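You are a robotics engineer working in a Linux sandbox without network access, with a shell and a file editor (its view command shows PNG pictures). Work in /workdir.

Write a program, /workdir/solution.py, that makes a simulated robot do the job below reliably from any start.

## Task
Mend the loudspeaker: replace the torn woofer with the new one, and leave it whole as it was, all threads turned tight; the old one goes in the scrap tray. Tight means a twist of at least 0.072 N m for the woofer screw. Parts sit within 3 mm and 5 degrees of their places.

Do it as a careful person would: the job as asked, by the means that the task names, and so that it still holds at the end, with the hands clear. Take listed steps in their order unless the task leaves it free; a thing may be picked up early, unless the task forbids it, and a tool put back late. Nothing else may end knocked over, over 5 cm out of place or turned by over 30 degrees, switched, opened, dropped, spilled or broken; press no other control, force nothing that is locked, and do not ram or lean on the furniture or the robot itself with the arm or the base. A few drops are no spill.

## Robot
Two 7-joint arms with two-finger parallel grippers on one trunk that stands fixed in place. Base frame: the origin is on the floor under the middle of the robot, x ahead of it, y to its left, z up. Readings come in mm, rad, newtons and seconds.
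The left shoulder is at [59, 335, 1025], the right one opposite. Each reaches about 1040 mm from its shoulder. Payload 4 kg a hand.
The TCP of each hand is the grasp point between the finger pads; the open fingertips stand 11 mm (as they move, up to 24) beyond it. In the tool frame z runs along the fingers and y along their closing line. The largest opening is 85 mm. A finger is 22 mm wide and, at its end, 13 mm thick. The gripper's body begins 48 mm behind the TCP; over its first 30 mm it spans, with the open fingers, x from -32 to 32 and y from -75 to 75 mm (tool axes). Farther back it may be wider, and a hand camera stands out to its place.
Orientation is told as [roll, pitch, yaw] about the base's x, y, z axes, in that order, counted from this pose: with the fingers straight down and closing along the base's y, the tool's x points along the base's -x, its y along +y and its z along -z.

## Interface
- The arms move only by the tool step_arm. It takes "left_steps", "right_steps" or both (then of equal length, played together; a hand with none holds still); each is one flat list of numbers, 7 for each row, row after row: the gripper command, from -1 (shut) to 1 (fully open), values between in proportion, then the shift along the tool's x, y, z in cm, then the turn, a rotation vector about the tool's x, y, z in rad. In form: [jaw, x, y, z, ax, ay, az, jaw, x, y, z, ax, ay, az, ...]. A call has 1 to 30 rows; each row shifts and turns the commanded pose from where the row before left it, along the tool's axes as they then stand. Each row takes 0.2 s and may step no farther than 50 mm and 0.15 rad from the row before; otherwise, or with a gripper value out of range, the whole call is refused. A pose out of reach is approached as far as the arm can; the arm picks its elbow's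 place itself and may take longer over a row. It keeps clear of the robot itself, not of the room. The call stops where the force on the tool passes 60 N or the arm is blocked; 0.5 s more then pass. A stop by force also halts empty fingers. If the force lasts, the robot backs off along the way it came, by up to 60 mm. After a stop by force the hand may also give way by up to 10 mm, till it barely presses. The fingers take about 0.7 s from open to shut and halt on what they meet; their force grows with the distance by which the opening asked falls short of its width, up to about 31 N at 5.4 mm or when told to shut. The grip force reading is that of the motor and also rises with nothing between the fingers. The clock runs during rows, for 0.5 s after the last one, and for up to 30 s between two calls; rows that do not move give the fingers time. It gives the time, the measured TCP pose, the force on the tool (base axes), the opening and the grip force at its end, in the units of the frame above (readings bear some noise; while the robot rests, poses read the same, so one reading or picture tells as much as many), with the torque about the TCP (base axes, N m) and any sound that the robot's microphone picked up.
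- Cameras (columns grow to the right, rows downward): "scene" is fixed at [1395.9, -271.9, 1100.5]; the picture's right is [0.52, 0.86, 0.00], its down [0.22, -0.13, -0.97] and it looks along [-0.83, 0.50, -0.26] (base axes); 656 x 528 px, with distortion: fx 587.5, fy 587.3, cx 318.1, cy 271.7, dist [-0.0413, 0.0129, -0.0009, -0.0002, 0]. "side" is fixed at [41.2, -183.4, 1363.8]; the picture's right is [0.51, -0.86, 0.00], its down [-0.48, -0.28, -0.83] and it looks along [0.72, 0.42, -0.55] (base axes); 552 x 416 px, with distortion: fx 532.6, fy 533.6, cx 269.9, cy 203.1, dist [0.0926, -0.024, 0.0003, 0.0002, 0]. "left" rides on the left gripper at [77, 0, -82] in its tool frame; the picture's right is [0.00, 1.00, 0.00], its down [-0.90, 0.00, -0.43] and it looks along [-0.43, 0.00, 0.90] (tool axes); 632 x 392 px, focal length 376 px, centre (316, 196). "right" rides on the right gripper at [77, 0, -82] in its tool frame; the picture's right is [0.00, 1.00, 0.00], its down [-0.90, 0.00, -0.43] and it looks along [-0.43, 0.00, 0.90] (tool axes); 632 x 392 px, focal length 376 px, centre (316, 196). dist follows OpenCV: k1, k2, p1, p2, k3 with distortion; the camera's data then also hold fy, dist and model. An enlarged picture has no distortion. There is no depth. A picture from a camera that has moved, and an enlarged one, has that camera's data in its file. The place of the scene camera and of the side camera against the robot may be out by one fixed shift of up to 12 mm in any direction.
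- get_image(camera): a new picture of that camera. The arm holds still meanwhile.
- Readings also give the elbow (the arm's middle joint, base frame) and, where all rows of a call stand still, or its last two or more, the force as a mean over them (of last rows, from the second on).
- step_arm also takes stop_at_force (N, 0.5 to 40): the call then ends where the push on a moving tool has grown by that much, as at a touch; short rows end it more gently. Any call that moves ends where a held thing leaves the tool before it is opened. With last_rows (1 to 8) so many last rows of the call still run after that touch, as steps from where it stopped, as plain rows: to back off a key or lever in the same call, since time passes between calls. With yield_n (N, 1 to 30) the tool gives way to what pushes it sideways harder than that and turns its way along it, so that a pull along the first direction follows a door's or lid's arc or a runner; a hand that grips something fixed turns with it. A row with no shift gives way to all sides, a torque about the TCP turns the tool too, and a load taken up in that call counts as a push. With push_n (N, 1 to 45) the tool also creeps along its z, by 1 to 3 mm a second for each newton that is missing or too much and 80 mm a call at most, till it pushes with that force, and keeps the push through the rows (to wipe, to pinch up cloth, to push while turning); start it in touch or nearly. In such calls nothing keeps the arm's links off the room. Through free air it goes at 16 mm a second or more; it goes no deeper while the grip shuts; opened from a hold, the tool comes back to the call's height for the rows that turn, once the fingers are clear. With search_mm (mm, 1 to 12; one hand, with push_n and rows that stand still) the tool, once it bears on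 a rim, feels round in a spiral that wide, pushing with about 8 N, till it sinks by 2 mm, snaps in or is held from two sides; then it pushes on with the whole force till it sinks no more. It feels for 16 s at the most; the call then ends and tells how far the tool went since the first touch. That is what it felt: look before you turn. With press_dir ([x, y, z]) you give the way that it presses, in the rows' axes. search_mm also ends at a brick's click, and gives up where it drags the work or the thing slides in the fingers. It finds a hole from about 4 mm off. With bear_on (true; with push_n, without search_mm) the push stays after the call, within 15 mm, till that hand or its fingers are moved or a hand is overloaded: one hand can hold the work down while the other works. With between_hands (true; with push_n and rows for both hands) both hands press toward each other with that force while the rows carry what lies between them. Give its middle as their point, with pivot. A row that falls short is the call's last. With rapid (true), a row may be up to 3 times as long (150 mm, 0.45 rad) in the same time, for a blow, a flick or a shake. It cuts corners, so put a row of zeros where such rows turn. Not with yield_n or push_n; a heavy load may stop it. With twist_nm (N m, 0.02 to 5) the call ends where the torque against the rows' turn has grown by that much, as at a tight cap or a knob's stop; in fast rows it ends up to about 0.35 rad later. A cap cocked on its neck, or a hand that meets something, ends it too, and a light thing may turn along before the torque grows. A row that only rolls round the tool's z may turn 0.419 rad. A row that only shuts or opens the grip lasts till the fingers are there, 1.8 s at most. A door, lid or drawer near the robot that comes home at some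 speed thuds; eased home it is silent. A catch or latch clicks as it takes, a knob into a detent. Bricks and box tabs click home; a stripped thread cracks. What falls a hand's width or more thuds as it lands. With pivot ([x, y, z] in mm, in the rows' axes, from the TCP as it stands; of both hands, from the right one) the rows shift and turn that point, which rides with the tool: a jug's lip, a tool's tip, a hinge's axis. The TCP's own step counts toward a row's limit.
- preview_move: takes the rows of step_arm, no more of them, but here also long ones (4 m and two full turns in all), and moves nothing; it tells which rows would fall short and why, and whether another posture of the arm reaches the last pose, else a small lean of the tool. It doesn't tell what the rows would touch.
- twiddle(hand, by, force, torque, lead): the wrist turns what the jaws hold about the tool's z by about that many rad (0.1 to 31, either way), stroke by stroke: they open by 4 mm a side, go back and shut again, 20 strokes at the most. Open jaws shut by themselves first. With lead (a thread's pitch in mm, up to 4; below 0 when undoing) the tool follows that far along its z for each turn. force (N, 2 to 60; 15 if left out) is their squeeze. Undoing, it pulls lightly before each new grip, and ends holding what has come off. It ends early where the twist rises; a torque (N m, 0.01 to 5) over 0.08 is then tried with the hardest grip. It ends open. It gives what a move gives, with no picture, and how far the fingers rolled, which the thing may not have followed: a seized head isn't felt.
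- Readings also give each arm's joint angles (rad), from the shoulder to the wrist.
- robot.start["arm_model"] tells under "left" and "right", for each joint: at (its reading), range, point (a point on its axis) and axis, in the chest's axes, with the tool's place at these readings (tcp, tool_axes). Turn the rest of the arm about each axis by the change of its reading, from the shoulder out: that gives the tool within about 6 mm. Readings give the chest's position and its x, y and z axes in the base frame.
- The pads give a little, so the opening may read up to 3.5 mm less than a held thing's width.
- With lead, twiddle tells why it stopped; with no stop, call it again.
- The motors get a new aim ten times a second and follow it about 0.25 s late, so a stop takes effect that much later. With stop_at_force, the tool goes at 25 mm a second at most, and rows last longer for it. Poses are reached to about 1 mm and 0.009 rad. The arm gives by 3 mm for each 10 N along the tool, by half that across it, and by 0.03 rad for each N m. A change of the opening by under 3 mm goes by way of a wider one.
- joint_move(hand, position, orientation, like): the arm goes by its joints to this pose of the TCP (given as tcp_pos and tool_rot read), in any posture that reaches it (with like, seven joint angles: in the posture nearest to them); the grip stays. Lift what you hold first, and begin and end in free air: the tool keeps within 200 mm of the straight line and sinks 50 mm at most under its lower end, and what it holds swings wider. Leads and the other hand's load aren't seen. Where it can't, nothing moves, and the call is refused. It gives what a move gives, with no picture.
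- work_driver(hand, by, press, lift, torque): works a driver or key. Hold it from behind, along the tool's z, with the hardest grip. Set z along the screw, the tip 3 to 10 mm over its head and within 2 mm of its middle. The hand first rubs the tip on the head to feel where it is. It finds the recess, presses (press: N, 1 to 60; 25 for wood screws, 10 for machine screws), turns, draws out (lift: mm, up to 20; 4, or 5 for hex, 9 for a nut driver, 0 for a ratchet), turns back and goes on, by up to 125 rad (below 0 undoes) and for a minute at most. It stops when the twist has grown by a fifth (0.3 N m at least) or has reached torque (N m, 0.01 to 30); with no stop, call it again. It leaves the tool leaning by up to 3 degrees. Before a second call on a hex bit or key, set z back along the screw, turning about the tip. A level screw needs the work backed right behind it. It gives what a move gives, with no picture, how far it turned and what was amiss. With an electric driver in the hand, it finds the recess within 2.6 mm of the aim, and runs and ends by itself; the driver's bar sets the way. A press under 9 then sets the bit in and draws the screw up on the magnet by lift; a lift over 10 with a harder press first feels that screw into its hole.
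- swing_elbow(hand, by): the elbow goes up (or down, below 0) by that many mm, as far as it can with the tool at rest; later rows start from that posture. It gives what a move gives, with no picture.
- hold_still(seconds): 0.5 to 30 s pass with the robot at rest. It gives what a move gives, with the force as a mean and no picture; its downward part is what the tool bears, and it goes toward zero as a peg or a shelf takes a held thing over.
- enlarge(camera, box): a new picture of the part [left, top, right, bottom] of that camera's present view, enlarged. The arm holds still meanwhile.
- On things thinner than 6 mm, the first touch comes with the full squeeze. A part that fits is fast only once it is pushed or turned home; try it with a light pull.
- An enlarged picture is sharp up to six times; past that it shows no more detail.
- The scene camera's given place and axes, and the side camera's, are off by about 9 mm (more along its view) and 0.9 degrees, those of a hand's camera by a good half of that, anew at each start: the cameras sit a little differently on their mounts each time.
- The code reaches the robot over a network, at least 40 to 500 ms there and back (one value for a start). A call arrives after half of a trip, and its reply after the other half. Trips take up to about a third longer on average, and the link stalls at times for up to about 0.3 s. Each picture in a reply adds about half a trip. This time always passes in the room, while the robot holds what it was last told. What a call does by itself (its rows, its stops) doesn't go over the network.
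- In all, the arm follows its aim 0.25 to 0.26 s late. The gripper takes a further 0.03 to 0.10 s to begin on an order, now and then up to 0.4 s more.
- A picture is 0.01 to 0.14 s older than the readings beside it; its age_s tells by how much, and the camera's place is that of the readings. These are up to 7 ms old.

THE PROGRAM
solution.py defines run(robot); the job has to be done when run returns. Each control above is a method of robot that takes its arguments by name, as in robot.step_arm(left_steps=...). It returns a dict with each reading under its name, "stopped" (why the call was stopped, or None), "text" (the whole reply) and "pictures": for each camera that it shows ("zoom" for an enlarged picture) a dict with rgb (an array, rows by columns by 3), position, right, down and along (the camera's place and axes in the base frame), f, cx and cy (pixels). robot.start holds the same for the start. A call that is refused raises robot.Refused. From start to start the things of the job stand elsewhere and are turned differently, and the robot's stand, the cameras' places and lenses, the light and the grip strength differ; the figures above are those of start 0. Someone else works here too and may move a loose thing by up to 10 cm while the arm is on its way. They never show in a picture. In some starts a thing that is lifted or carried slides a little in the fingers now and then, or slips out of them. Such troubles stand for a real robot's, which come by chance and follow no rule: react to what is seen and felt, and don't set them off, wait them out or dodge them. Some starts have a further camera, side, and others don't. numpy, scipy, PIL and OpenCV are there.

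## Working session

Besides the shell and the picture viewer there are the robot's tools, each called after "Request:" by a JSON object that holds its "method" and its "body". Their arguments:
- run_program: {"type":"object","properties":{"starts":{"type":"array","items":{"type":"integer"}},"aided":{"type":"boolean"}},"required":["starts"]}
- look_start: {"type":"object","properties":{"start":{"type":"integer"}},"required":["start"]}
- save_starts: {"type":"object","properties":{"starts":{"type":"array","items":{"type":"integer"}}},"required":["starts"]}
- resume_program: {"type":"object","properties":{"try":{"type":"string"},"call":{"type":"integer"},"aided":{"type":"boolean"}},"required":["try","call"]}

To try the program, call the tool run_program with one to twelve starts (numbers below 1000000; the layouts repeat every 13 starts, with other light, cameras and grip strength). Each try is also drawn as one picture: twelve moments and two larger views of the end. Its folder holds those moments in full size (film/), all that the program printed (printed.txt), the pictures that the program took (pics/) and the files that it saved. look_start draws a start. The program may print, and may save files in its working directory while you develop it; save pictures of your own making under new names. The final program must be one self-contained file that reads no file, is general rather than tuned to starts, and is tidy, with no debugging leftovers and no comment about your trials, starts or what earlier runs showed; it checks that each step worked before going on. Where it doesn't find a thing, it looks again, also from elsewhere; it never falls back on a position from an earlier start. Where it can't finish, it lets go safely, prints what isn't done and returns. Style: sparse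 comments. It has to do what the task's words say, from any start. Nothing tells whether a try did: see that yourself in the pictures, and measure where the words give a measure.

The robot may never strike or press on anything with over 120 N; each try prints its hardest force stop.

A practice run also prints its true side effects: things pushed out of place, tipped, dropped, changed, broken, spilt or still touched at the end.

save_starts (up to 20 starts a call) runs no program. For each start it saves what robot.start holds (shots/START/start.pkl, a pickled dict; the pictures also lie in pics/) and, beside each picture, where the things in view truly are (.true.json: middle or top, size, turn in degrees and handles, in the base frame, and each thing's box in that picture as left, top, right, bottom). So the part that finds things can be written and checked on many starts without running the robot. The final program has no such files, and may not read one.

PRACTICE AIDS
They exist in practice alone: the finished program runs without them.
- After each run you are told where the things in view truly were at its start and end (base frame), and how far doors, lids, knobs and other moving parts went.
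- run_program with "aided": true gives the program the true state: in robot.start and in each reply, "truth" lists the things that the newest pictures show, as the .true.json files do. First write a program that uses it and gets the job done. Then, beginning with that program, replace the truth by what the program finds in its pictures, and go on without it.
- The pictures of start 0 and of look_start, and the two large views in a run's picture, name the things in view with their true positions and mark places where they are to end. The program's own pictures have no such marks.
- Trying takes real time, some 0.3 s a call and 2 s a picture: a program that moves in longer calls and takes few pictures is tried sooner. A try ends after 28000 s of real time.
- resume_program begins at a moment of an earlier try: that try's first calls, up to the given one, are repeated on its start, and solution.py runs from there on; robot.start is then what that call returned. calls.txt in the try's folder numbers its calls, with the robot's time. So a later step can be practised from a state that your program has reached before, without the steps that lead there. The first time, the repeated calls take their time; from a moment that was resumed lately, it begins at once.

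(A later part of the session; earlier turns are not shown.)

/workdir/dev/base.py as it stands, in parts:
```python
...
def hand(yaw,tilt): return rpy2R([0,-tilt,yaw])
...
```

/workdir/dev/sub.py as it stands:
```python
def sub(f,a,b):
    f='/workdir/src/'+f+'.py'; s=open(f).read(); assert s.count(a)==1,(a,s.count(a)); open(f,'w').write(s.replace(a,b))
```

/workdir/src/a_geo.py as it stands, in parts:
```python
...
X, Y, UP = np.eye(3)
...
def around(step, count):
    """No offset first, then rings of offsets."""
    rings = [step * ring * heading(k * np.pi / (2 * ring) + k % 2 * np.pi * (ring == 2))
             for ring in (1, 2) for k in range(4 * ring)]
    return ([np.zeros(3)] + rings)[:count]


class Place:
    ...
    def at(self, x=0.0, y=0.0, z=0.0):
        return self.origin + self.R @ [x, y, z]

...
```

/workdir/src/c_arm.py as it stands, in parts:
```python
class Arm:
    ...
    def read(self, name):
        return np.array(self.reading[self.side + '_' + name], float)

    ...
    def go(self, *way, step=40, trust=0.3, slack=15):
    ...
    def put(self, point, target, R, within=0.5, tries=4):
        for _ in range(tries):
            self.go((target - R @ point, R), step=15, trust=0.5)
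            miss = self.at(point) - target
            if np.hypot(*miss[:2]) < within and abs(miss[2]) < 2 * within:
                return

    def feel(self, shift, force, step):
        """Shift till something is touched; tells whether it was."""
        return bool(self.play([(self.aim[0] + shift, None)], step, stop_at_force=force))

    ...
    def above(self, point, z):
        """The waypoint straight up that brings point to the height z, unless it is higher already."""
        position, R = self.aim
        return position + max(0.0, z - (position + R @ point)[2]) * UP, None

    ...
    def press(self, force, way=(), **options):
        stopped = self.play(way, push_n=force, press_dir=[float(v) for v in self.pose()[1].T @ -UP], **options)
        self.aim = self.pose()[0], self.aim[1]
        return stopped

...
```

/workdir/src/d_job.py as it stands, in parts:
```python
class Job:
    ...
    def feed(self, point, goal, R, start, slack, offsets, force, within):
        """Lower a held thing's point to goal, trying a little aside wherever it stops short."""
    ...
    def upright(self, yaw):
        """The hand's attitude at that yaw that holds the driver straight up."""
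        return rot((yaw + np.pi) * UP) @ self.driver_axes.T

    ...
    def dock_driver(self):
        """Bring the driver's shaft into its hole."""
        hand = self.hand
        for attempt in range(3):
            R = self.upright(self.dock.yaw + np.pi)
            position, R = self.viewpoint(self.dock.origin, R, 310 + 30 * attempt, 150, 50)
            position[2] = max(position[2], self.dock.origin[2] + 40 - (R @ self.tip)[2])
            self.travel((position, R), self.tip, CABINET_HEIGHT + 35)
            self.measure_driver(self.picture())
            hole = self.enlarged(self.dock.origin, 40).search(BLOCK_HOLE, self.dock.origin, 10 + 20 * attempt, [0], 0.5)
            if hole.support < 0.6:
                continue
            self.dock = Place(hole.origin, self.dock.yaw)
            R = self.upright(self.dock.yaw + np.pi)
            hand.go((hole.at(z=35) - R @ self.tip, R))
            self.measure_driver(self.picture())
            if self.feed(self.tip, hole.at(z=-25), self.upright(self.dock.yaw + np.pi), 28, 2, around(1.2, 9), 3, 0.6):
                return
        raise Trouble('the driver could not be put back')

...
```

```bash
cd /workdir && sed -n 290,312p src/d_job.py; cat dev/build.sh; cat dev/shim.py; cat dev/x4.py; cat dev/lg.sh; ls dev
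```

```text
            helper.set_jaw(0)
            helper.go((outside + 90 * UP, R), (outside, R))
            helper.put(FINGERTIPS, bar - 42 * push, R, 1.0, 2)
            helper.feel((17 + attempt) * push, 5, 1.5)
            helper.go((outside, R), (outside + 90 * UP, R), self.HELPER_REST)
        raise Trouble("the driver's bar could not be set")

    def seat_bit(self, corner, lowest, highest):
        """Set the bit into the screw whose head stands between those heights."""
        hand = self.hand
        for attempt in range(3):
            if np.linalg.norm(self.tip) > DRIVER_GRIP + 15:
                self.dock_driver()
                self.leave_driver()
                self.take_driver()
                self.draw_driver()
            if attempt:
                self.measure_driver(self.find_cabinet())
            head = self.cabinet.at(*corner, highest)
            yaw = radial(head) + 0.6
            R = self.upright(yaw)
            self.travel((head + 14 * UP - R @ self.tip, R), self.tip, CABINET_HEIGHT + 35)
            for offset in around(1.0, 3):
#!/bin/bash
cd /workdir
cat src/[a-z]_*.py > solution.py
[ "$1" = debug ] && cat dev/shim.py >> solution.py
[ -n "$2" ] && cat "$2" >> solution.py
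python -c "import runpy; runpy.run_path('solution.py')" && wc -l solution.py


# ---------------------------------------------------------------- debug shim
import sys, pickle, time, traceback
np.set_printoptions(suppress=True, precision=2, linewidth=220)
_T = {}; _S = []; _N = [0, 0.0]; _JOB = []
def say(*a):
    with open('log.txt', 'a') as f: f.write(' '.join(str(v) for v in a) + '\n')
def _stack():
    f = sys._getframe(1); names = []
    while f:
        n = f.f_code.co_name
        if hasattr(Job, n) and not n.startswith('_') and n not in ('mend', 'picture', 'enlarged', 'travel', 'find_bearings', 'drive_screws', 'undo_screws', 'take_out_screws', 'put_in_screws', 'tighten_screws'): names.append(n)
        f = f.f_back
    return '/'.join(names[::-1])
def _learn(rep):
    sc = [t for t in rep.get('truth') or [] if t['name'] == 'woofer screw']
    if 'truth' in rep: _S[:] = sc
    for t in rep.get('truth') or []:
        o = _T.get(t['name']); j = _JOB[0] if _JOB else None
        if o and 'centre' in t and t['name'] in ('spare loudspeaker', 'tool block', 'scrap tray', 'cross screwdriver', 'leaflet', 'screw stand', 'new woofer', 'torn woofer', 'electric cross screwdriver') and 'centre' in o:
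            d = np.array(t['centre']) - o['centre']; held = j and j.hand.holding and j.hand.holding in t['name'] and t['name'] != 'cross screwdriver'
            if (np.linalg.norm(d) > 1.5 or abs(t['tilt'] - o['tilt']) > 2) and not held and 'woofer' + 'x' not in t['name']: say('#MOVED', t['name'], t['centre'], d, t['yaw'], 'tilt', t['tilt'], 'since', o['n'])
        _T[t['name']] = dict(t, n=_N[0])
class Spy:
    def __init__(s, robot): s.r = robot; s.start = robot.start; s.Refused = robot.Refused; s.last = robot.start; _learn(robot.start)
    def __getattr__(s, name):
        def call(**kw):
            rep = getattr(s.r, name)(**kw); _N[0] += 1; _learn(rep); tag = _stack()
            if 'left_tcp_pos' in rep:
                s.last = rep; _N[1] = rep['clock']; side = 'right' if 'right_steps' in kw else kw.get('hand', 'left')
                m = [l[:150] for l in rep['text'].split('\n') if l and not l.startswith(('left_', 'right_', 'chest', 'clock', 'truth')) and 'allow a turn' not in l]
                m = ['TOUCH' if 'changed by as much' in l else 'TWIST ' + l[:18] if 'torque grew' in l else l for l in m]
                o = {k: v for k, v in kw.items() if not k.endswith('_steps') and k != 'press_dir'}
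                say(' ', _N[0], '%.0f' % rep['clock'], tag, side[0], len(kw.get(side + '_steps', [])) // 7, o or '', np.array(rep[side + '_tcp_pos']), 'F', np.array(rep[side + '_force']), 'Tz', rep[side + '_torque'][2], 'w', rep[side + '_width'], 'j %.2f %.2f' % tuple(rep[side + '_joint angles'][3::3]), '!! ' + str(m) if m else '')
            else:
                j = _JOB[0]; pic = list(rep['pictures'].values())[0]; pic = dict(pic, rgb=cv2.imencode('.png', pic['rgb'])[1])
                with open('data.pkl', 'ab') as f:
                    pickle.dump(dict(n=_N[0], tag=tag, kind=name, pic=pic, truth=rep.get('truth'), mount=j.mount, table=j.table, cabinet=j.cabinet and (j.cabinet.origin, j.cabinet.yaw), read={k: v for k, v in s.last.items() if k.startswith(('left_', 'right_'))}), f)
                say(' ', _N[0], name, tag)
            return rep
        return call
def _wrap(cls, name, after):
    inner = getattr(cls, name)
    def outer(s, *a, **k):
        r = inner(s, *a, **k)
        try: after(s, r, *a, **k)
        except Exception as e: say('shim', name, repr(e))
        return r
    setattr(cls, name, outer)
def _name(o): return next((k for k, v in globals().items() if v is o), '?')
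def _cab(j, r, *a, **k):
    t = _T.get('spare loudspeaker')
    if not t: return say('# cabinet', j.cabinet.origin, '%.2f' % (j.cabinet.yaw / DEG), 'sup %.2f' % j.cabinet.support)
    t = _T['spare loudspeaker']; c = Place(level(t['centre'], 870), t['yaw'] * DEG).at(0, -40)
    say('# cabinet', j.cabinet.origin, '%.2f' % (j.cabinet.yaw / DEG), 'sup %.2f' % j.cabinet.support, 'err', j.cabinet.origin - c, t['yaw'], 'screws', [((j.cabinet.R.T @ (s['centre'] - j.cabinet.origin)).round(1).tolist(), s['tilt']) for s in _S])
def _drv(j, r, view):
    t = _T.get('electric cross screwdriver shaft'); tip = view.in_room(j.tip, j.driver_axes)[0]
    say('# driver', j.tip, j.driver_axes[:, 2], 'err', tip - t['pivot'] if t and t['n'] == _N[0] else None)
def _wfr(j, r, view, held):
    o, R = view.in_room(*r)
    if not _T: return say('# woofer', r[0], 'moved', r[0] - held[0], 'tilt', R[:2, 2] / DEG)
    t = min((_T[n] for n in ('new woofer', 'torn woofer') if n in _T), key=lambda t: np.linalg.norm(t['centre'] - o))
    say('# woofer', r[0], 'moved', r[0] - held[0], 'tilt', R[:2, 2] / DEG, 'err', o - t['centre'] - 18 * UP, t['tilt'], 'yaw %.1f' % (np.arctan2(R[1, 0], R[0, 0]) / DEG), t['yaw'])
def _press(a, r, *x, **k):
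    j = _JOB[0]; tip = a.at(j.tip); c = j.cabinet; q = c.R.T @ (tip - c.origin); q[:2] -= 39 * np.sign(q[:2]); say('#    tip', q)
def _put(a, r, point, target, *x, **k): say('#    put miss', a.at(point) - target)
_wrap(Job, 'measure_driver', _drv); _wrap(Arm, 'press', _press); _wrap(Job, 'find_cabinet', _cab); _wrap(Job, 'measure_woofer', _wfr); _wrap(Arm, 'put', _put)
_wrap(Job, 'calibrate', lambda j, r: say('# mount', j.mount * [1, 1, 1, 1e3, 1e3, 1e3, 1, 1, 1], 'table %.2f' % j.table))
_wrap(Job, 'feed', lambda j, r, point, goal, *a: say('# feed', r, j.hand.at(point) - goal))
_wrap(View, 'search', lambda v, r, o, *a: say('# search', _name(o), r.origin, '%.1f' % (r.yaw / DEG), 'sup %.2f' % r.support))
_wrap(View, 'settle', lambda v, r, o, *a: say('#    settle', _name(o), r.origin, '%.1f' % (r.yaw / DEG), 'sup %.2f' % r.support) if sys._getframe(2).f_code.co_name != 'search' else None)
_wrap(View, 'settle_free', lambda v, r, o, *a: say('#    free', _name(o), r[0], 'sup %.2f' % r[2]))
def _head(j, r, head, *a):
    t = min(_S, key=lambda t: np.linalg.norm(t['centre'] - head)) if _S else None
    say('# head', None if r is None else (r - head)[:2], 'true', t and (t['centre'] - head + 8 * UP, t['tilt'], t['yaw']))
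_wrap(Job, 'see_head', _head)
_wrap(Job, '__init__', lambda j, r, *a: _JOB.insert(0, j))
_run = run
_print = print
def print(*a): say('PRINT', *a); _print(*a)
def run(robot):
    try: _run(Spy(robot))
    except Exception: say(traceback.format_exc()); raise


def _exp(self):
    hand = self.hand
    self.take_driver(); self.measure_driver(self.picture())
    rng = np.random.default_rng(1)
    for k in range(16):
        hand.go(hand.above(self.tip, self.dock.origin[2] + 5), step=12)
        yaw = self.dock.yaw + np.pi - k * 7.5 * DEG
        R = self.upright(yaw); hand.go((self.dock.at(z=6) - R @ self.tip, R))
        self.measure_driver(self.picture()); R = self.upright(yaw)
        off = level(rng.normal(0, 0.6, 2), 0)
        hand.put(self.tip, self.dock.at(z=3) + off, R, 0.6)
        t = hand.feel(-20 * UP, 3, 2); a = hand.at(self.tip) - self.dock.origin
        if t:
            hand.press(6, rest=3); b = hand.at(self.tip) - self.dock.origin; c = None
            if b[2] > -14:
                t0 = hand.reading['clock']; hand.press(7, rest=2, search_mm=3); c = hand.at(self.tip) - self.dock.origin, hand.reading['clock'] - t0
            say('#EXP', k, a, 'press', b, 'search', c)
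        else: say('#EXP', k, a)
    self.leave_driver()
def _r(robot):
    job = Job(robot); job.find_bearings(); job.cabinet = Place([0, 0, 0], 0); _exp(job)
_run = _r
#!/bin/bash
# lg.sh run from to : compact log between call numbers
awk -v a=$2 -v b=$3 '/^  [0-9]+ /{n=$1} n>=a && n<=b' /workdir/runs/$1/log.txt | sed -E 's/  +/ /g; s/\[ /[/g; s/ \]/]/g; s/stop_at_force/saf/; s/\x27//g; s/ screws \[\(/ S (/' | cut -c1-${4:-190}
base.py
build.sh
calsim.py
carry.py
e1.py
e10.py
e11.py
e12.py
e13.py
e2.py
e3.py
e4.py
e5.py
e6.py
e7.py
e8.py
e9.py
heads.py
job.py
kin.py
lg.sh
mont.py
mot.py
mounts.pkl
reach.py
shim.py
show.py
slides.py
strip.py
sub.py
sum.py
t1.py
t10.py
t2.py
t3.py
t4.py
t5.py
t6.py
t7.py
t8.py
t9.py
v.py
x1.py
x2.py
x3.py
x4.py
```

```bash
cd /workdir && ls runs | tail -30; ls runs/036*; for d in runs/036*; do echo $d; cat $d/printed.txt | head -60; done
```

```text
030_start71
030_start75
030_start76
031_start0
031_start33
031_start58
032_start0
032_start33
033_start0
033_start10
033_start11
033_start12
033_start2
033_start5
034_start101
034_start102
034_start103
034_start104
034_start105
034_start106
034_start107
034_start108
034_start109
034_start110
034_start111
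034_start112
035_start111
036_start105
036_start106
036_start111
runs/036_start105:
calls.txt
data.pkl
film
film.png
log.txt
pics
printed.txt
solution.py

runs/036_start106:
calls.txt
data.pkl
film
film.png
log.txt
pics
printed.txt
solution.py

runs/036_start111:
calls.txt
data.pkl
film
film.png
log.txt
pics
printed.txt
solution.py
runs/036_start105
runs/036_start106
runs/036_start111
```

```bash
cd /workdir && sed -n 278,292p src/d_job.py; for d in runs/036*; do echo $d; grep EXP $d/log.txt | cut -c1-170; done
```

```text
    def set_way(self, inward):
        """The driver turns screws in while the green end of its bar is pushed in; the right hand pushes the bar."""
        hand, helper, push, R = self.hand, self.helper, heading(105 * DEG), attitude(-75 * DEG, 80 * DEG, 105 * DEG)
        for attempt in range(4):
            if self.green_shows() != inward:
                return
            side = self.green_side * (1 if inward or attempt % 2 else -1)
            self.turn_in_dock((15 if side > 0 else 195) * DEG)
            self.measure_driver(self.picture())
            bar = hand.at(self.tip + (BAR_HEIGHT - 5) * self.driver_axes[:, 2])
            outside = bar - 110 * push - R @ FINGERTIPS
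            helper.set_jaw(0)
            helper.go((outside + 90 * UP, R), (outside, R))
            helper.put(FINGERTIPS, bar - 42 * push, R, 1.0, 2)
runs/036_start105
#EXP 0 [ -0.09   0.56 -16.74]
#EXP 1 [ -0.37   0.09 -17.02]
#EXP 2 [  0.46   0.96 -16.55]
#EXP 3 [ -0.13   0.55 -15.55]
#EXP 4 [  0.29   1.02 -15.01]
#EXP 5 [  0.27   1.29 -10.18] press [  0.12   0.58 -13.38] search (array([ -0.55,   0.52, -64.08]), 21.19999999999999)
#EXP 6 [ -1.11   0.12 -16.34]
#EXP 7 [  0.23   0.4  -15.86]
#EXP 8 [  0.1   -0.17 -16.24]
#EXP 9 [ -1.07  -0.14 -16.65]
#EXP 10 [  0.18   0.99 -15.87]
#EXP 11 [  1.12   0.78 -10.17] press [  0.49   0.82 -13.37] search (array([  0.75,   0.35, -64.06]), 21.599999999999994)
#EXP 12 [-1.82 -1.76  0.01] press [-1.26 -2.02  0.01] search (array([ -0.43,   4.43, -64.45]), 9.100000000000023)
#EXP 13 [ 0.96  1.22 -5.16] press [ 0.78  1.71 -8.35] search (array([  0.32,  -0.79, -64.24]), 22.099999999999994)
#EXP 14 [ -0.11  -0.07 -16.61]
#EXP 15 [ -0.23  -2.01 -16.33]
runs/036_start106
#EXP 0 [  0.34   0.7  -16.7 ]
#EXP 1 [  0.42   0.28 -17.43]
#EXP 2 [  0.75   0.33 -16.93]
#EXP 3 [ -1.01   0.14 -15.62]
#EXP 4 [ -0.09   1.22 -16.92]
#EXP 5 [  1.05  -0.03 -17.47]
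#EXP 6 [ -0.18   0.66 -16.46]
#EXP 7 [ -1.31   0.36 -10.77] press [ -1.36   0.19 -13.87] search (array([ -1.08,   0.7 , -64.36]), 21.0)
#EXP 8 [ -0.45   0.2  -17.13]
#EXP 9 [ -0.87   0.84 -10.72] press [ -0.37   0.34 -14.22] search None
#EXP 10 [  0.15  -0.14 -10.71] press [ -0.58   0.05 -14.01] search None
#EXP 11 [ -0.51   0.29 -15.93]
#EXP 12 [ -1.97  -0.49 -16.71]
#EXP 13 [ -0.04  -0.13 -10.62] press [ -0.85   0.08 -13.62] search (array([ -1.04,   0.53, -64.52]), 21.599999999999994)
#EXP 14 [ -0.55   0.84 -16.85]
#EXP 15 [ -0.12   0.92 -10.47] press [ -0.46   0.92 -13.67] search (array([ -0.08,  -0.92, -64.36]), 23.200000000000017)
runs/036_start111
#EXP 0 [ -0.21   0.33 -16.51]
#EXP 1 [  0.26  -0.46 -16.65]
#EXP 2 [  1.28  -0.72 -16.44]
#EXP 3 [  0.18  -0.47 -16.47]
#EXP 4 [  1.54   0.13 -17.06]
#EXP 5 [ -0.32   0.25 -10.65] press [ -0.52   0.15 -13.65] search (array([ -0.98,   0.13, -64.45]), 21.400000000000006)
#EXP 6 [ -0.72   1.09 -10.45] press [ -0.01   0.16 -13.25] search (array([ -1.  ,   0.23, -64.65]), 21.5)
#EXP 7 [  0.26   0.54 -17.41]
#EXP 8 [  0.73   0.52 -10.37] press [  0.3    0.35 -13.67] search (array([  0.18,  -0.56, -64.57]), 21.69999999999999)
#EXP 9 [ -0.78   0.04 -16.83]
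#EXP 10 [  0.13   0.25 -16.46]
#EXP 11 [ -0.27   0.27 -16.38]
#EXP 12 [ -0.79   0.21 -16.79]
#EXP 13 [ -0.8   -0.15 -10.44] press [ -1.26   0.31 -13.54] search (array([ -0.72,  -0.37, -64.63]), 21.400000000000006)
#EXP 14 [ -0.65  -0.02 -10.45] press [ -1.18   0.37 -13.74] search (array([ -2.23,  -1.05, -64.35]), 21.30000000000001)
#EXP 15 [-0.51 -0.36 -5.53] press [-1.6  -1.05 -9.11] search (array([  0.63,   0.48, -64.61]), 24.80000000000001)
```

```bash
cd /workdir && python - <<'E'
exec(open('/workdir/dev/sub.py').read())
sub('d_job','''            if self.feed(self.tip, hole.at(z=-25), self.upright(self.dock.yaw + np.pi), 28, 2, around(1.2, 9), 3, 0.6):
                return
''','''            hand.put(self.tip, hole.at(z=3), self.upright(self.dock.yaw + np.pi), 0.6)
            if hand.feel(-28 * UP, 3, 2):
                hand.press(7, rest=2, search_mm=3)
            if hand.at(self.tip)[2] < hole.origin[2] - 20:
                hand.go(hand.above(self.tip, hole.origin[2] - 25), step=12)
                return
''')
E
dev/build.sh debug
```

```text
1082 solution.py
```

Request:
{"method": "run_program", "body": {"starts": [113,114,115,116,117,118,119,120,121,122,123,124]}}

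```text
start 113: the program ran to its end; ended at 759 s after 379 calls; force stops 0; side effects: none; picture: runs/037_start113/film.png
truly, at the start (base frame, mm): spare loudspeaker middle [640.0, 227.0, 806.0], turned -5.0 degrees; new woofer middle [401.0, 87.0, 773.0], turned 69.0 degrees; woofer screw middle [594.0, 151.0, 867.0], turned -5.0 degrees; woofer screw middle [601.0, 229.0, 867.0], turned -5.0 degrees; woofer screw middle [672.0, 144.0, 867.0], turned -5.0 degrees; woofer screw middle [679.0, 222.0, 867.0], turned -5.0 degrees; torn woofer middle [637.0, 187.0, 853.0], turned -5.0 degrees; scrap tray top [835.0, 125.0, 744.0], turned 0.0 degrees; electric cross screwdriver middle [346.0, 206.0, 899.0], turned -1.0 degrees; cross screwdriver middle [429.0, 204.0, 841.0], turned -1.0 degrees; way bar (green end pushed in: it drives in; red: o middle [345.0, 211.0, 848.0], slid to -5.0 (shut -5.0, open 5.0); electric cross screwdriver shaft middle [345.0, 205.0, 795.0], turned to -0.0 degrees (shut 0.0, open 360.0); tool block middle [388.0, 204.0, 775.0], turned -1.0 degrees; leaflet middle [672.0, 508.0, 873.0], turned 11.0 degrees
truly, at the end (base frame, mm): spare loudspeaker middle [640.0, 226.0, 806.0], turned -5.0 degrees; new woofer middle [637.0, 187.0, 853.0], turned 85.0 degrees; woofer screw middle [594.0, 151.0, 867.0], turned -166.0 degrees; woofer screw middle [601.0, 229.0, 867.0], turned 9.0 degrees; woofer screw middle [672.0, 144.0, 867.0], turned 92.0 degrees; woofer screw middle [679.0, 222.0, 867.0], turned -30.0 degrees; torn woofer middle [818.0, 130.0, 777.0], turned -5.0 degrees; scrap tray top [835.0, 125.0, 744.0], turned 0.0 degrees; electric cross screwdriver middle [346.0, 208.0, 899.0], turned 0.0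 degrees; way bar (green end pushed in: it drives in; red: o middle [345.0, 212.0, 848.0], slid to -5.0 (shut -5.0, open 5.0); cross screwdriver middle [429.0, 205.0, 841.0], turned -1.0 degrees; electric cross screwdriver shaft middle [345.0, 206.0, 795.0], turned to 8394.5 degrees (shut 0.0, open 360.0); tool block middle [387.0, 204.0, 775.0], turned -1.0 degrees
truly, parts that move: way bar (green end pushed in: it drives in; red: o slides from -5 (shut) to 5 (open) mm: -5 at the start, -5 to 5 on the way, -5 at the end; electric cross screwdriver shaft turns from 0 (shut) to 360 (open) degrees: -0 at the start, -0.1 to 17646.2 on the way, 8394.5 at the end
done: the new woofer is in, its screws are tight and the torn one is in the scrap tray

start 114: the program ran to its end; ended at 627 s after 397 calls; force stops 0; side effects: none; picture: runs/037_start114/film.png
truly, at the start (base frame, mm): spare loudspeaker middle [634.0, 25.0, 806.0], turned 10.0 degrees; new woofer middle [376.0, -28.0, 773.0], turned -70.0 degrees; woofer screw middle [610.0, -60.0, 867.0], turned 10.0 degrees; woofer screw middle [596.0, 17.0, 867.0], turned 10.0 degrees; woofer screw middle [687.0, -46.0, 867.0], turned 10.0 degrees; woofer screw middle [673.0, 31.0, 867.0], turned 10.0 degrees; torn woofer middle [641.0, -15.0, 853.0], turned 10.0 degrees; scrap tray top [835.0, -25.0, 744.0], turned 0.0 degrees; electric cross screwdriver middle [379.0, 178.0, 899.0], turned -16.0 degrees; cross screwdriver middle [459.0, 155.0, 841.0], turned -16.0 degrees; way bar (green end pushed in: it drives in; red: o middle [380.0, 183.0, 848.0], slid to -5.0 (shut -5.0, open 5.0); electric cross screwdriver shaft middle [379.0, 178.0, 795.0], turned to -0.0 degrees (shut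 0.0, open 360.0); tool block middle [419.0, 166.0, 775.0], turned -16.0 degrees
truly, at the end (base frame, mm): spare loudspeaker middle [633.0, 25.0, 806.0], turned 9.0 degrees; new woofer middle [639.0, -14.0, 853.0], turned -80.0 degrees; woofer screw middle [607.0, -59.0, 867.0], turned -57.0 degrees; woofer screw middle [595.0, 18.0, 867.0], turned -167.0 degrees; woofer screw middle [684.0, -46.0, 867.0], turned -60.0 degrees; woofer screw middle [671.0, 31.0, 867.0], turned 72.0 degrees; torn woofer middle [819.0, -17.0, 777.0], turned 17.0 degrees; scrap tray top [835.0, -25.0, 744.0], turned 0.0 degrees; electric cross screwdriver middle [381.0, 178.0, 899.0], turned -16.0 degrees; way bar (green end pushed in: it drives in; red: o middle [381.0, 184.0, 848.0], slid to -5.0 (shut -5.0, open 5.0); cross screwdriver middle [459.0, 155.0, 841.0], turned -17.0 degrees; electric cross screwdriver shaft middle [379.0, 179.0, 795.0], turned to 6695.7 degrees (shut 0.0, open 360.0); tool block middle [419.0, 167.0, 775.0], turned -17.0 degrees
truly, parts that move: way bar (green end pushed in: it drives in; red: o slides from -5 (shut) to 5 (open) mm: -5 at the start, -5 to 5 on the way, -5 at the end; electric cross screwdriver shaft turns from 0 (shut) to 360 (open) degrees: -0 at the start, -0.3 to 15687.6 on the way, 6695.7 at the end
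done: the new woofer is in, its screws are tight and the torn one is in the scrap tray

start 115: the program ran to its end; ended at 676 s after 393 calls; force stops 0; side effects: none; picture: runs/037_start115/film.png
truly, at the start (base frame, mm): spare loudspeaker middle [646.0, 46.0, 806.0], turned 6.0 degrees; new woofer middle [379.0, -31.0, 773.0], turned 40.0 degrees; woofer screw middle [615.0, -37.0, 867.0], turned 6.0 degrees; woofer screw middle [607.0, 41.0, 867.0], turned 6.0 degrees; woofer screw middle [693.0, -28.0, 867.0], turned 6.0 degrees; woofer screw middle [685.0, 49.0, 867.0], turned 6.0 degrees; torn woofer middle [650.0, 6.0, 853.0], turned 6.0 degrees; scrap tray top [835.0, 25.0, 744.0], turned 0.0 degrees; cross screwdriver middle [426.0, 144.0, 841.0], turned 25.0 degrees; electric cross screwdriver middle [350.0, 110.0, 899.0], turned 25.0 degrees; way bar (green end pushed in: it drives in; red: o middle [348.0, 114.0, 848.0], slid to -5.0 (shut -5.0, open 5.0); tool block middle [389.0, 127.0, 775.0], turned 25.0 degrees; electric cross screwdriver shaft middle [351.0, 109.0, 795.0], turned to -0.0 degrees (shut 0.0, open 360.0); leaflet middle [728.0, 390.0, 873.0], turned -18.0 degrees
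truly, at the end (base frame, mm): spare loudspeaker middle [645.0, 46.0, 806.0], turned 6.0 degrees; new woofer middle [648.0, 6.0, 853.0], turned 5.0 degrees; woofer screw middle [613.0, -37.0, 867.0], turned -76.0 degrees; woofer screw middle [606.0, 41.0, 867.0], turned -61.0 degrees; woofer screw middle [691.0, -29.0, 867.0], turned -159.0 degrees; woofer screw middle [683.0, 49.0, 867.0], turned -138.0 degrees; torn woofer middle [818.0, 30.0, 777.0], turned 13.0 degrees; scrap tray top [835.0, 25.0, 744.0], turned 0.0 degrees; electric cross screwdriver middle [353.0, 108.0, 899.0], turned 26.0 degrees; way bar (green end pushed in: it drives in; red: o middle [350.0, 113.0, 848.0], slid to -5.0 (shut -5.0, open 5.0); cross screwdriver middle [426.0, 144.0, 841.0], turned 25.0 degrees; electric cross screwdriver shaft middle [351.0, 108.0, 795.0], turned to 8113.3 degrees (shut 0.0, open 360.0); tool block middle [389.0, 126.0, 775.0], turned 25.0 degrees
truly, parts that move: way bar (green end pushed in: it drives in; red: o slides from -5 (shut) to 5 (open) mm: -5 at the start, -5 to 5 on the way, -5 at the end; electric cross screwdriver shaft turns from 0 (shut) to 360 (open) degrees: -0 at the start, -0 to 17207.6 on the way, 8113.3 at the end
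done: the new woofer is in, its screws are tight and the torn one is in the scrap tray

start 116: the program ran to its end; ended at 681 s after 409 calls; force stops 0; side effects: none; picture: runs/037_start116/film.png
truly, at the start (base frame, mm): spare loudspeaker middle [646.0, 226.0, 806.0], turned -5.0 degrees; new woofer middle [409.0, 104.0, 773.0], turned -173.0 degrees; woofer screw middle [600.0, 150.0, 867.0], turned -5.0 degrees; woofer screw middle [607.0, 228.0, 867.0], turned -5.0 degrees; woofer screw middle [677.0, 143.0, 867.0], turned -5.0 degrees; woofer screw middle [684.0, 221.0, 867.0], turned -5.0 degrees; torn woofer middle [642.0, 186.0, 853.0], turned -5.0 degrees; scrap tray top [835.0, 125.0, 744.0], turned 0.0 degrees; electric cross screwdriver middle [353.0, 263.0, 899.0], turned 15.0 degrees; cross screwdriver middle [434.0, 284.0, 841.0], turned 15.0 degrees; way bar (green end pushed in: it drives in; red: o middle [352.0, 268.0, 848.0], slid to -5.0 (shut -5.0, open 5.0); electric cross screwdriver shaft middle [353.0, 262.0, 795.0], turned to -0.0 degrees (shut 0.0, open 360.0); tool block middle [394.0, 273.0, 775.0], turned 15.0 degrees
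truly, at the end (base frame, mm): spare loudspeaker middle [645.0, 225.0, 806.0], turned -5.0 degrees; new woofer middle [641.0, 186.0, 853.0], turned 175.0 degrees; woofer screw middle [598.0, 151.0, 867.0], turned 8.0 degrees; woofer screw middle [606.0, 228.0, 867.0], turned -4.0 degrees; woofer screw middle [676.0, 143.0, 867.0], turned -127.0 degrees; woofer screw middle [683.0, 221.0, 867.0], turned 26.0 degrees; torn woofer middle [819.0, 129.0, 777.0], turned -4.0 degrees; scrap tray top [835.0, 125.0, 744.0], turned 0.0 degrees; electric cross screwdriver middle [352.0, 263.0, 899.0], turned 15.0 degrees; way bar (green end pushed in: it drives in; red: o middle [351.0, 267.0, 848.0], slid to -5.0 (shut -5.0, open 5.0); cross screwdriver middle [433.0, 286.0, 841.0], turned 15.0 degrees; electric cross screwdriver shaft middle [353.0, 263.0, 795.0], turned to 6719.5 degrees (shut 0.0, open 360.0); tool block middle [394.0, 274.0, 775.0], turned 15.0 degrees
truly, parts that move: way bar (green end pushed in: it drives in; red: o slides from -5 (shut) to 5 (open) mm: -5 at the start, -5 to 5 on the way, -5 at the end; electric cross screwdriver shaft turns from 0 (shut) to 360 (open) degrees: -0 at the start, -0 to 15911.4 on the way, 6719.5 at the end
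done: the new woofer is in, its screws are tight and the torn one is in the scrap tray

start 117: the program ran to its end; ended at 688 s after 375 calls; force stops 0; side effects: none; picture: runs/037_start117/film.png
truly, at the start (base frame, mm): spare loudspeaker middle [666.0, 184.0, 806.0], turned 2.0 degrees; new woofer middle [462.0, 99.0, 773.0], turned -99.0 degrees; woofer screw middle [630.0, 104.0, 867.0], turned 2.0 degrees; woofer screw middle [627.0, 182.0, 867.0], turned 2.0 degrees; woofer screw middle [708.0, 106.0, 867.0], turned 2.0 degrees; woofer screw middle [705.0, 184.0, 867.0], turned 2.0 degrees; torn woofer middle [667.0, 144.0, 853.0], turned 2.0 degrees; scrap tray top [885.0, 125.0, 744.0], turned 0.0 degrees; electric cross screwdriver middle [426.0, 289.0, 899.0], turned -8.0 degrees; way bar (green end pushed in: it drives in; red: o middle [427.0, 293.0, 848.0], slid to -5.0 (shut -5.0, open 5.0); cross screwdriver middle [509.0, 276.0, 841.0], turned -8.0 degrees; electric cross screwdriver shaft middle [426.0, 288.0, 795.0], turned to -0.0 degrees (shut 0.0, open 360.0); tool block middle [468.0, 282.0, 775.0], turned -8.0 degrees
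truly, at the end (base frame, mm): spare loudspeaker middle [665.0, 184.0, 806.0], turned 2.0 degrees; new woofer middle [667.0, 144.0, 853.0], turned -89.0 degrees; woofer screw middle [629.0, 104.0, 867.0], turned -78.0 degrees; woofer screw middle [627.0, 182.0, 867.0], turned -29.0 degrees; woofer screw middle [707.0, 106.0, 867.0], turned -135.0 degrees; woofer screw middle [704.0, 184.0, 867.0], turned -148.0 degrees; torn woofer middle [867.0, 128.0, 777.0], turned 4.0 degrees; scrap tray top [885.0, 125.0, 744.0], turned 0.0 degrees; electric cross screwdriver middle [429.0, 287.0, 899.0], turned -7.0 degrees; way bar (green end pushed in: it drives in; red: o middle [428.0, 292.0, 848.0], slid to -5.0 (shut -5.0, open 5.0); cross screwdriver middle [509.0, 276.0, 841.0], turned -8.0 degrees; electric cross screwdriver shaft middle [427.0, 287.0, 795.0], turned to 8279.5 degrees (shut 0.0, open 360.0); tool block middle [469.0, 282.0, 775.0], turned -8.0 degrees; leaflet middle [777.0, 476.0, 873.0], turned 5.0 degrees
truly, parts that move: way bar (green end pushed in: it drives in; red: o slides from -5 (shut) to 5 (open) mm: -5 at the start, -5 to 5 on the way, -5 at the end; electric cross screwdriver shaft turns from 0 (shut) to 360 (open) degrees: -0 at the start, -0.3 to 17376.9 on the way, 8279.5 at the end
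done: the new woofer is in, its screws are tight and the torn one is in the scrap tray

start 118: the program ran to its end; ended at 596 s after 372 calls; force stops 0; side effects: none; picture: runs/037_start118/film.png
truly, at the start (base frame, mm): spare loudspeaker middle [634.0, 93.0, 806.0], turned 2.0 degrees; new woofer middle [437.0, -4.0, 773.0], turned 90.0 degrees; woofer screw middle [597.0, 13.0, 867.0], turned 2.0 degrees; woofer screw middle [595.0, 91.0, 867.0], turned 2.0 degrees; woofer screw middle [675.0, 15.0, 867.0], turned 2.0 degrees; woofer screw middle [673.0, 93.0, 867.0], turned 2.0 degrees; torn woofer middle [635.0, 53.0, 853.0], turned 2.0 degrees; scrap tray top [835.0, 25.0, 744.0], turned 0.0 degrees; electric cross screwdriver middle [362.0, 232.0, 899.0], turned 5.0 degrees; cross screwdriver middle [445.0, 238.0, 841.0], turned 5.0 degrees; way bar (green end pushed in: it drives in; red: o middle [361.0, 237.0, 848.0], slid to -5.0 (shut -5.0, open 5.0); electric cross screwdriver shaft middle [362.0, 231.0, 795.0], turned to -0.0 degrees (shut 0.0, open 360.0); tool block middle [404.0, 235.0, 775.0], turned 5.0 degrees
truly, at the end (base frame, mm): spare loudspeaker middle [634.0, 93.0, 806.0], turned 1.0 degrees; new woofer middle [635.0, 53.0, 853.0], turned 91.0 degrees; woofer screw middle [597.0, 13.0, 867.0], turned -107.0 degrees; woofer screw middle [595.0, 91.0, 867.0], turned 160.0 degrees; woofer screw middle [675.0, 15.0, 867.0], turned -149.0 degrees; woofer screw middle [673.0, 93.0, 867.0], turned -87.0 degrees; torn woofer middle [818.0, 31.0, 777.0], turned 6.0 degrees; scrap tray top [835.0, 25.0, 744.0], turned 0.0 degrees; electric cross screwdriver middle [363.0, 231.0, 899.0], turned 5.0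 degrees; way bar (green end pushed in: it drives in; red: o middle [362.0, 236.0, 848.0], slid to -5.0 (shut -5.0, open 5.0); cross screwdriver middle [445.0, 238.0, 841.0], turned 5.0 degrees; electric cross screwdriver shaft middle [362.0, 231.0, 795.0], turned to 6394.3 degrees (shut 0.0, open 360.0); tool block middle [404.0, 235.0, 775.0], turned 5.0 degrees
truly, parts that move: way bar (green end pushed in: it drives in; red: o slides from -5 (shut) to 5 (open) mm: -5 at the start, -5 to 5 on the way, -5 at the end; electric cross screwdriver shaft turns from 0 (shut) to 360 (open) degrees: -0 at the start, -0.1 to 15749.3 on the way, 6394.3 at the end
done: the new woofer is in, its screws are tight and the torn one is in the scrap tray

start 119: the program ran to its end; ended at 334 s after 206 calls; force stops 0; side effects: none; picture: runs/037_start119/film.png
truly, at the start (base frame, mm): spare loudspeaker middle [627.0, 62.0, 806.0], turned 3.0 degrees; new woofer middle [450.0, 13.0, 773.0], turned 150.0 degrees; woofer screw middle [593.0, -19.0, 867.0], turned 3.0 degrees; woofer screw middle [589.0, 58.0, 867.0], turned 3.0 degrees; woofer screw middle [671.0, -15.0, 867.0], turned 3.0 degrees; woofer screw middle [666.0, 63.0, 867.0], turned 3.0 degrees; torn woofer middle [630.0, 22.0, 853.0], turned 3.0 degrees; scrap tray top [835.0, 25.0, 744.0], turned 0.0 degrees; electric cross screwdriver middle [353.0, 166.0, 899.0], turned 34.0 degrees; cross screwdriver middle [423.0, 211.0, 841.0], turned 34.0 degrees; way bar (green end pushed in: it drives in; red: o middle [350.0, 169.0, 848.0], slid to -5.0 (shut -5.0, open 5.0); electric cross screwdriver shaft middle [353.0, 165.0, 795.0], turned to -0.0 degrees (shut 0.0, open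 360.0); tool block middle [388.0, 188.0, 775.0], turned 34.0 degrees
truly, at the end (base frame, mm): spare loudspeaker middle [628.0, 62.0, 806.0], turned 3.0 degrees; new woofer middle [484.0, 44.0, 773.0], turned 162.0 degrees; woofer screw middle [571.0, 105.0, 878.0], turned 24.0 degrees; woofer screw middle [567.0, 154.0, 878.0], turned 171.0 degrees; woofer screw middle [679.0, 111.0, 878.0], turned -28.0 degrees; torn woofer middle [817.0, 31.0, 777.0], turned 10.0 degrees; scrap tray top [835.0, 25.0, 744.0], turned 0.0 degrees; electric cross screwdriver middle [354.0, 167.0, 899.0], turned 34.0 degrees; cross screwdriver middle [423.0, 213.0, 841.0], turned 34.0 degrees; way bar (green end pushed in: it drives in; red: o middle [350.0, 170.0, 848.0], slid to -5.0 (shut -5.0, open 5.0); electric cross screwdriver shaft middle [352.0, 166.0, 795.0], turned to 16343.2 degrees (shut 0.0, open 360.0); tool block middle [388.0, 189.0, 775.0], turned 34.0 degrees
truly, parts that move: way bar (green end pushed in: it drives in; red: o slides from -5 (shut) to 5 (open) mm: -5 at the start, -5 to -5 on the way, -5 at the end; electric cross screwdriver shaft turns from 0 (shut) to 360 (open) degrees: -0 at the start, -0 to 16343.2 on the way, 16343.2 at the end
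stopped: the woofer slipped out of the hand. Not done: fit new woofer, put in screws, tighten screws

start 120: the program ran to its end; ended at 627 s after 370 calls; force stops 0; side effects: none; picture: runs/037_start120/film.png
truly, at the start (base frame, mm): spare loudspeaker middle [682.0, 142.0, 806.0], turned 0.0 degrees; new woofer middle [503.0, 65.0, 773.0], turned -152.0 degrees; woofer screw middle [643.0, 63.0, 867.0], turned 0.0 degrees; woofer screw middle [643.0, 141.0, 867.0], turned 0.0 degrees; woofer screw middle [721.0, 63.0, 867.0], turned 0.0 degrees; woofer screw middle [721.0, 141.0, 867.0], turned 0.0 degrees; torn woofer middle [682.0, 102.0, 853.0], turned 0.0 degrees; scrap tray top [885.0, 75.0, 744.0], turned 0.0 degrees; electric cross screwdriver middle [439.0, 231.0, 899.0], turned 22.0 degrees; cross screwdriver middle [517.0, 261.0, 841.0], turned 22.0 degrees; way bar (green end pushed in: it drives in; red: o middle [438.0, 236.0, 848.0], slid to -5.0 (shut -5.0, open 5.0); tool block middle [479.0, 246.0, 775.0], turned 22.0 degrees
truly, at the end (base frame, mm): spare loudspeaker middle [681.0, 142.0, 806.0], turned 0.0 degrees; new woofer middle [681.0, 102.0, 853.0], turned 179.0 degrees; woofer screw middle [642.0, 63.0, 867.0], turned -104.0 degrees; woofer screw middle [642.0, 141.0, 867.0], turned -15.0 degrees; woofer screw middle [720.0, 62.0, 867.0], turned 15.0 degrees; woofer screw middle [720.0, 140.0, 867.0], turned 32.0 degrees; torn woofer middle [868.0, 81.0, 777.0], turned 2.0 degrees; scrap tray top [885.0, 75.0, 744.0], turned 0.0 degrees; electric cross screwdriver middle [441.0, 233.0, 899.0], turned 22.0 degrees; way bar (green end pushed in: it drives in; red: o middle [438.0, 237.0, 848.0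], slid to -5.0 (shut -5.0, open 5.0); cross screwdriver middle [516.0, 263.0, 841.0], turned 21.0 degrees; electric cross screwdriver shaft middle [439.0, 232.0, 795.0], turned to 6996.8 degrees (shut 0.0, open 360.0); tool block middle [478.0, 247.0, 775.0], turned 21.0 degrees
truly, parts that move: way bar (green end pushed in: it drives in; red: o slides from -5 (shut) to 5 (open) mm: -5 at the start, -5 to 5 on the way, -5 at the end; electric cross screwdriver shaft turns from 0 (shut) to 360 (open) degrees: -0 at the start, -0 to 16185.3 on the way, 6996.8 at the end
done: the new woofer is in, its screws are tight and the torn one is in the scrap tray

start 121: the program ran to its end; ended at 581 s after 361 calls; force stops 0; side effects: none; picture: runs/037_start121/film.png
truly, at the start (base frame, mm): spare loudspeaker middle [633.0, 41.0, 806.0], turned -10.0 degrees; new woofer middle [409.0, -37.0, 773.0], turned -136.0 degrees; woofer screw middle [581.0, -30.0, 867.0], turned -10.0 degrees; woofer screw middle [594.0, 47.0, 867.0], turned -10.0 degrees; woofer screw middle [658.0, -43.0, 867.0], turned -10.0 degrees; woofer screw middle [671.0, 34.0, 867.0], turned -10.0 degrees; torn woofer middle [626.0, 2.0, 853.0], turned -10.0 degrees; scrap tray top [835.0, -25.0, 744.0], turned 0.0 degrees; electric cross screwdriver middle [380.0, 166.0, 899.0], turned -2.0 degrees; cross screwdriver middle [463.0, 161.0, 841.0], turned -2.0 degrees; way bar (green end pushed in: it drives in; red: o middle [380.0, 170.0, 848.0], slid to -5.0 (shut -5.0, open 5.0); electric cross screwdriver shaft middle [380.0, 165.0, 795.0], turned to -0.0 degrees (shut 0.0, open 360.0); tool block middle [422.0, 163.0, 775.0], turned -2.0 degrees
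truly, at the end (base frame, mm): spare loudspeaker middle [632.0, 41.0, 806.0], turned -10.0 degrees; new woofer middle [625.0, 1.0, 853.0], turned -100.0 degrees; woofer screw middle [580.0, -30.0, 867.0], turned 81.0 degrees; woofer screw middle [593.0, 46.0, 867.0], turned 28.0 degrees; woofer screw middle [657.0, -44.0, 867.0], turned -168.0 degrees; woofer screw middle [670.0, 33.0, 867.0], turned 61.0 degrees; torn woofer middle [820.0, -19.0, 777.0], turned -8.0 degrees; scrap tray top [835.0, -25.0, 744.0], turned 0.0 degrees; electric cross screwdriver middle [381.0, 164.0, 899.0], turned -2.0 degrees; way bar (green end pushed in: it drives in; red: o middle [381.0, 169.0, 848.0], slid to -5.0 (shut -5.0, open 5.0); cross screwdriver middle [463.0, 161.0, 841.0], turned -2.0 degrees; electric cross screwdriver shaft middle [379.0, 164.0, 795.0], turned to 7102.5 degrees (shut 0.0, open 360.0); tool block middle [422.0, 163.0, 775.0], turned -2.0 degrees
truly, parts that move: way bar (green end pushed in: it drives in; red: o slides from -5 (shut) to 5 (open) mm: -5 at the start, -5 to 5 on the way, -5 at the end; electric cross screwdriver shaft turns from 0 (shut) to 360 (open) degrees: -0 at the start, -0.1 to 16168.2 on the way, 7102.5 at the end
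done: the new woofer is in, its screws are tight and the torn one is in the scrap tray

start 122: the program ran to its end; ended at 606 s after 380 calls; force stops 0; side effects: none; picture: runs/037_start122/film.png
truly, at the start (base frame, mm): spare loudspeaker middle [568.0, -24.0, 806.0], turned -2.0 degrees; new woofer middle [325.0, -67.0, 773.0], turned -56.0 degrees; woofer screw middle [526.0, -102.0, 867.0], turned -2.0 degrees; woofer screw middle [528.0, -24.0, 867.0], turned -2.0 degrees; woofer screw middle [604.0, -105.0, 867.0], turned -2.0 degrees; woofer screw middle [606.0, -27.0, 867.0], turned -2.0 degrees; torn woofer middle [566.0, -64.0, 853.0], turned -2.0 degrees; scrap tray top [785.0, -75.0, 744.0], turned 0.0 degrees; electric cross screwdriver middle [302.0, 128.0, 899.0], turned -22.0 degrees; cross screwdriver middle [379.0, 96.0, 841.0], turned -22.0 degrees; way bar (green end pushed in: it drives in; red: o middle [304.0, 133.0, 848.0], slid to -5.0 (shut -5.0, open 5.0); electric cross screwdriver shaft middle [302.0, 128.0, 795.0], turned to -0.0 degrees (shut 0.0, open 360.0); tool block middle [341.0, 112.0, 775.0], turned -22.0 degrees; leaflet middle [692.0, 236.0, 873.0], turned -7.0 degrees
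truly, at the end (base frame, mm): spare loudspeaker middle [567.0, -25.0, 806.0], turned -2.0 degrees; new woofer middle [565.0, -64.0, 853.0], turned -92.0 degrees; woofer screw middle [525.0, -102.0, 867.0], turned -97.0 degrees; woofer screw middle [528.0, -24.0, 867.0], turned -153.0 degrees; woofer screw middle [603.0, -105.0, 867.0], turned 82.0 degrees; woofer screw middle [606.0, -27.0, 867.0], turned 20.0 degrees; torn woofer middle [770.0, -65.0, 777.0], turned 7.0 degrees; scrap tray top [785.0, -75.0, 744.0], turned 0.0 degrees; electric cross screwdriver middle [303.0, 126.0, 899.0], turned -22.0 degrees; way bar (green end pushed in: it drives in; red: o middle [304.0, 131.0, 848.0], slid to -5.0 (shut -5.0, open 5.0); cross screwdriver middle [379.0, 96.0, 841.0], turned -22.0 degrees; electric cross screwdriver shaft middle [301.0, 127.0, 795.0], turned to 7471.2 degrees (shut 0.0, open 360.0); tool block middle [341.0, 111.0, 775.0], turned -22.0 degrees
truly, parts that move: way bar (green end pushed in: it drives in; red: o slides from -5 (shut) to 5 (open) mm: -5 at the start, -5 to 5 on the way, -5 at the end; electric cross screwdriver shaft turns from 0 (shut) to 360 (open) degrees: -0 at the start, -0.1 to 16585.6 on the way, 7471.2 at the end
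done: the new woofer is in, its screws are tight and the torn one is in the scrap tray

start 123: the program ran to its end; ended at 330 s after 219 calls; force stops 0; side effects: none; picture: runs/037_start123/film.png
truly, at the start (base frame, mm): spare loudspeaker middle [639.0, 80.0, 806.0], turned 0.0 degrees; new woofer middle [441.0, 21.0, 773.0], turned -177.0 degrees; woofer screw middle [600.0, 1.0, 867.0], turned 0.0 degrees; woofer screw middle [600.0, 79.0, 867.0], turned 0.0 degrees; woofer screw middle [678.0, 1.0, 867.0], turned 0.0 degrees; woofer screw middle [678.0, 79.0, 867.0], turned 0.0 degrees; torn woofer middle [639.0, 40.0, 853.0], turned 0.0 degrees; scrap tray top [835.0, 25.0, 744.0], turned 0.0 degrees; electric cross screwdriver middle [379.0, 214.0, 899.0], turned -16.0 degrees; cross screwdriver middle [459.0, 191.0, 841.0], turned -16.0 degrees; way bar (green end pushed in: it drives in; red: o middle [380.0, 219.0, 848.0], slid to -5.0 (shut -5.0, open 5.0); tool block middle [419.0, 202.0, 775.0], turned -16.0 degrees
truly, at the end (base frame, mm): spare loudspeaker middle [639.0, 80.0, 806.0], turned 0.0 degrees; new woofer middle [451.0, 26.0, 773.0], turned -178.0 degrees; woofer screw middle [585.0, 125.0, 878.0], turned 9.0 degrees; woofer screw middle [584.0, 176.0, 878.0], turned 102.0 degrees; woofer screw middle [693.0, 127.0, 878.0], turned 59.0 degrees; woofer screw middle [695.0, 177.0, 878.0], turned -6.0 degrees; torn woofer middle [818.0, 33.0, 777.0], turned 6.0 degrees; scrap tray top [835.0, 25.0, 744.0], turned 0.0 degrees; electric cross screwdriver middle [381.0, 213.0, 899.0], turned -16.0 degrees; cross screwdriver middle [460.0, 191.0, 841.0], turned -16.0 degrees; way bar (green end pushed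 in: it drives in; red: o middle [381.0, 218.0, 849.0], slid to -5.0 (shut -5.0, open 5.0); tool block middle [419.0, 202.0, 775.0], turned -16.0 degrees
truly, parts that move: way bar (green end pushed in: it drives in; red: o slides from -5 (shut) to 5 (open) mm: -5 at the start, -5 to -5 on the way, -5 at the end; electric cross screwdriver shaft turns from 0 (shut) to 360 (open) degrees: -0 at the start, -0 to 20988.3 on the way, 20988 at the end
stopped: the woofer slipped out of the hand. Not done: fit new woofer, put in screws, tighten screws

start 124: the program ran to its end; ended at 586 s after 383 calls; force stops 0; side effects: none; picture: runs/037_start124/film.png
truly, at the start (base frame, mm): spare loudspeaker middle [628.0, 111.0, 806.0], turned -5.0 degrees; new woofer middle [397.0, 51.0, 773.0], turned -84.0 degrees; woofer screw middle [583.0, 35.0, 867.0], turned -5.0 degrees; woofer screw middle [589.0, 113.0, 867.0], turned -5.0 degrees; woofer screw middle [660.0, 29.0, 867.0], turned -5.0 degrees; woofer screw middle [667.0, 107.0, 867.0], turned -5.0 degrees; torn woofer middle [625.0, 71.0, 853.0], turned -5.0 degrees; scrap tray top [835.0, 75.0, 744.0], turned 0.0 degrees; electric cross screwdriver middle [362.0, 248.0, 899.0], turned -14.0 degrees; cross screwdriver middle [443.0, 227.0, 841.0], turned -14.0 degrees; way bar (green end pushed in: it drives in; red: o middle [363.0, 252.0, 848.0], slid to -5.0 (shut -5.0, open 5.0); electric cross screwdriver shaft middle [362.0, 247.0, 795.0], turned to -0.0 degrees (shut 0.0, open 360.0); tool block middle [403.0, 237.0, 775.0], turned -14.0 degrees; leaflet middle [762.0, 408.0, 873.0], turned -7.0 degrees
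truly, at the end (base frame, mm): spare loudspeaker middle [626.0, 110.0, 806.0], turned -6.0 degrees; new woofer middle [622.0, 71.0, 853.0], turned -96.0 degrees; woofer screw middle [580.0, 35.0, 867.0], turned -68.0 degrees; woofer screw middle [588.0, 113.0, 867.0], turned 158.0 degrees; woofer screw middle [658.0, 28.0, 867.0], turned -29.0 degrees; woofer screw middle [665.0, 105.0, 867.0], turned 5.0 degrees; torn woofer middle [818.0, 80.0, 777.0], turned 1.0 degrees; scrap tray top [835.0, 75.0, 744.0], turned 0.0 degrees; electric cross screwdriver middle [365.0, 249.0, 899.0], turned -14.0 degrees; way bar (green end pushed in: it drives in; red: o middle [365.0, 254.0, 848.0], slid to -5.0 (shut -5.0, open 5.0); cross screwdriver middle [446.0, 227.0, 841.0], turned -14.0 degrees; electric cross screwdriver shaft middle [362.0, 248.0, 795.0], turned to 6228.5 degrees (shut 0.0, open 360.0); tool block middle [403.0, 237.0, 775.0], turned -14.0 degrees
truly, parts that move: way bar (green end pushed in: it drives in; red: o slides from -5 (shut) to 5 (open) mm: -5 at the start, -5 to 5 on the way, -5 at the end; electric cross screwdriver shaft turns from 0 (shut) to 360 (open) degrees: -0 at the start, -0.1 to 15371.5 on the way, 6228.5 at the end
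done: the new woofer is in, its screws are tight and the torn one is in the scrap tray
```

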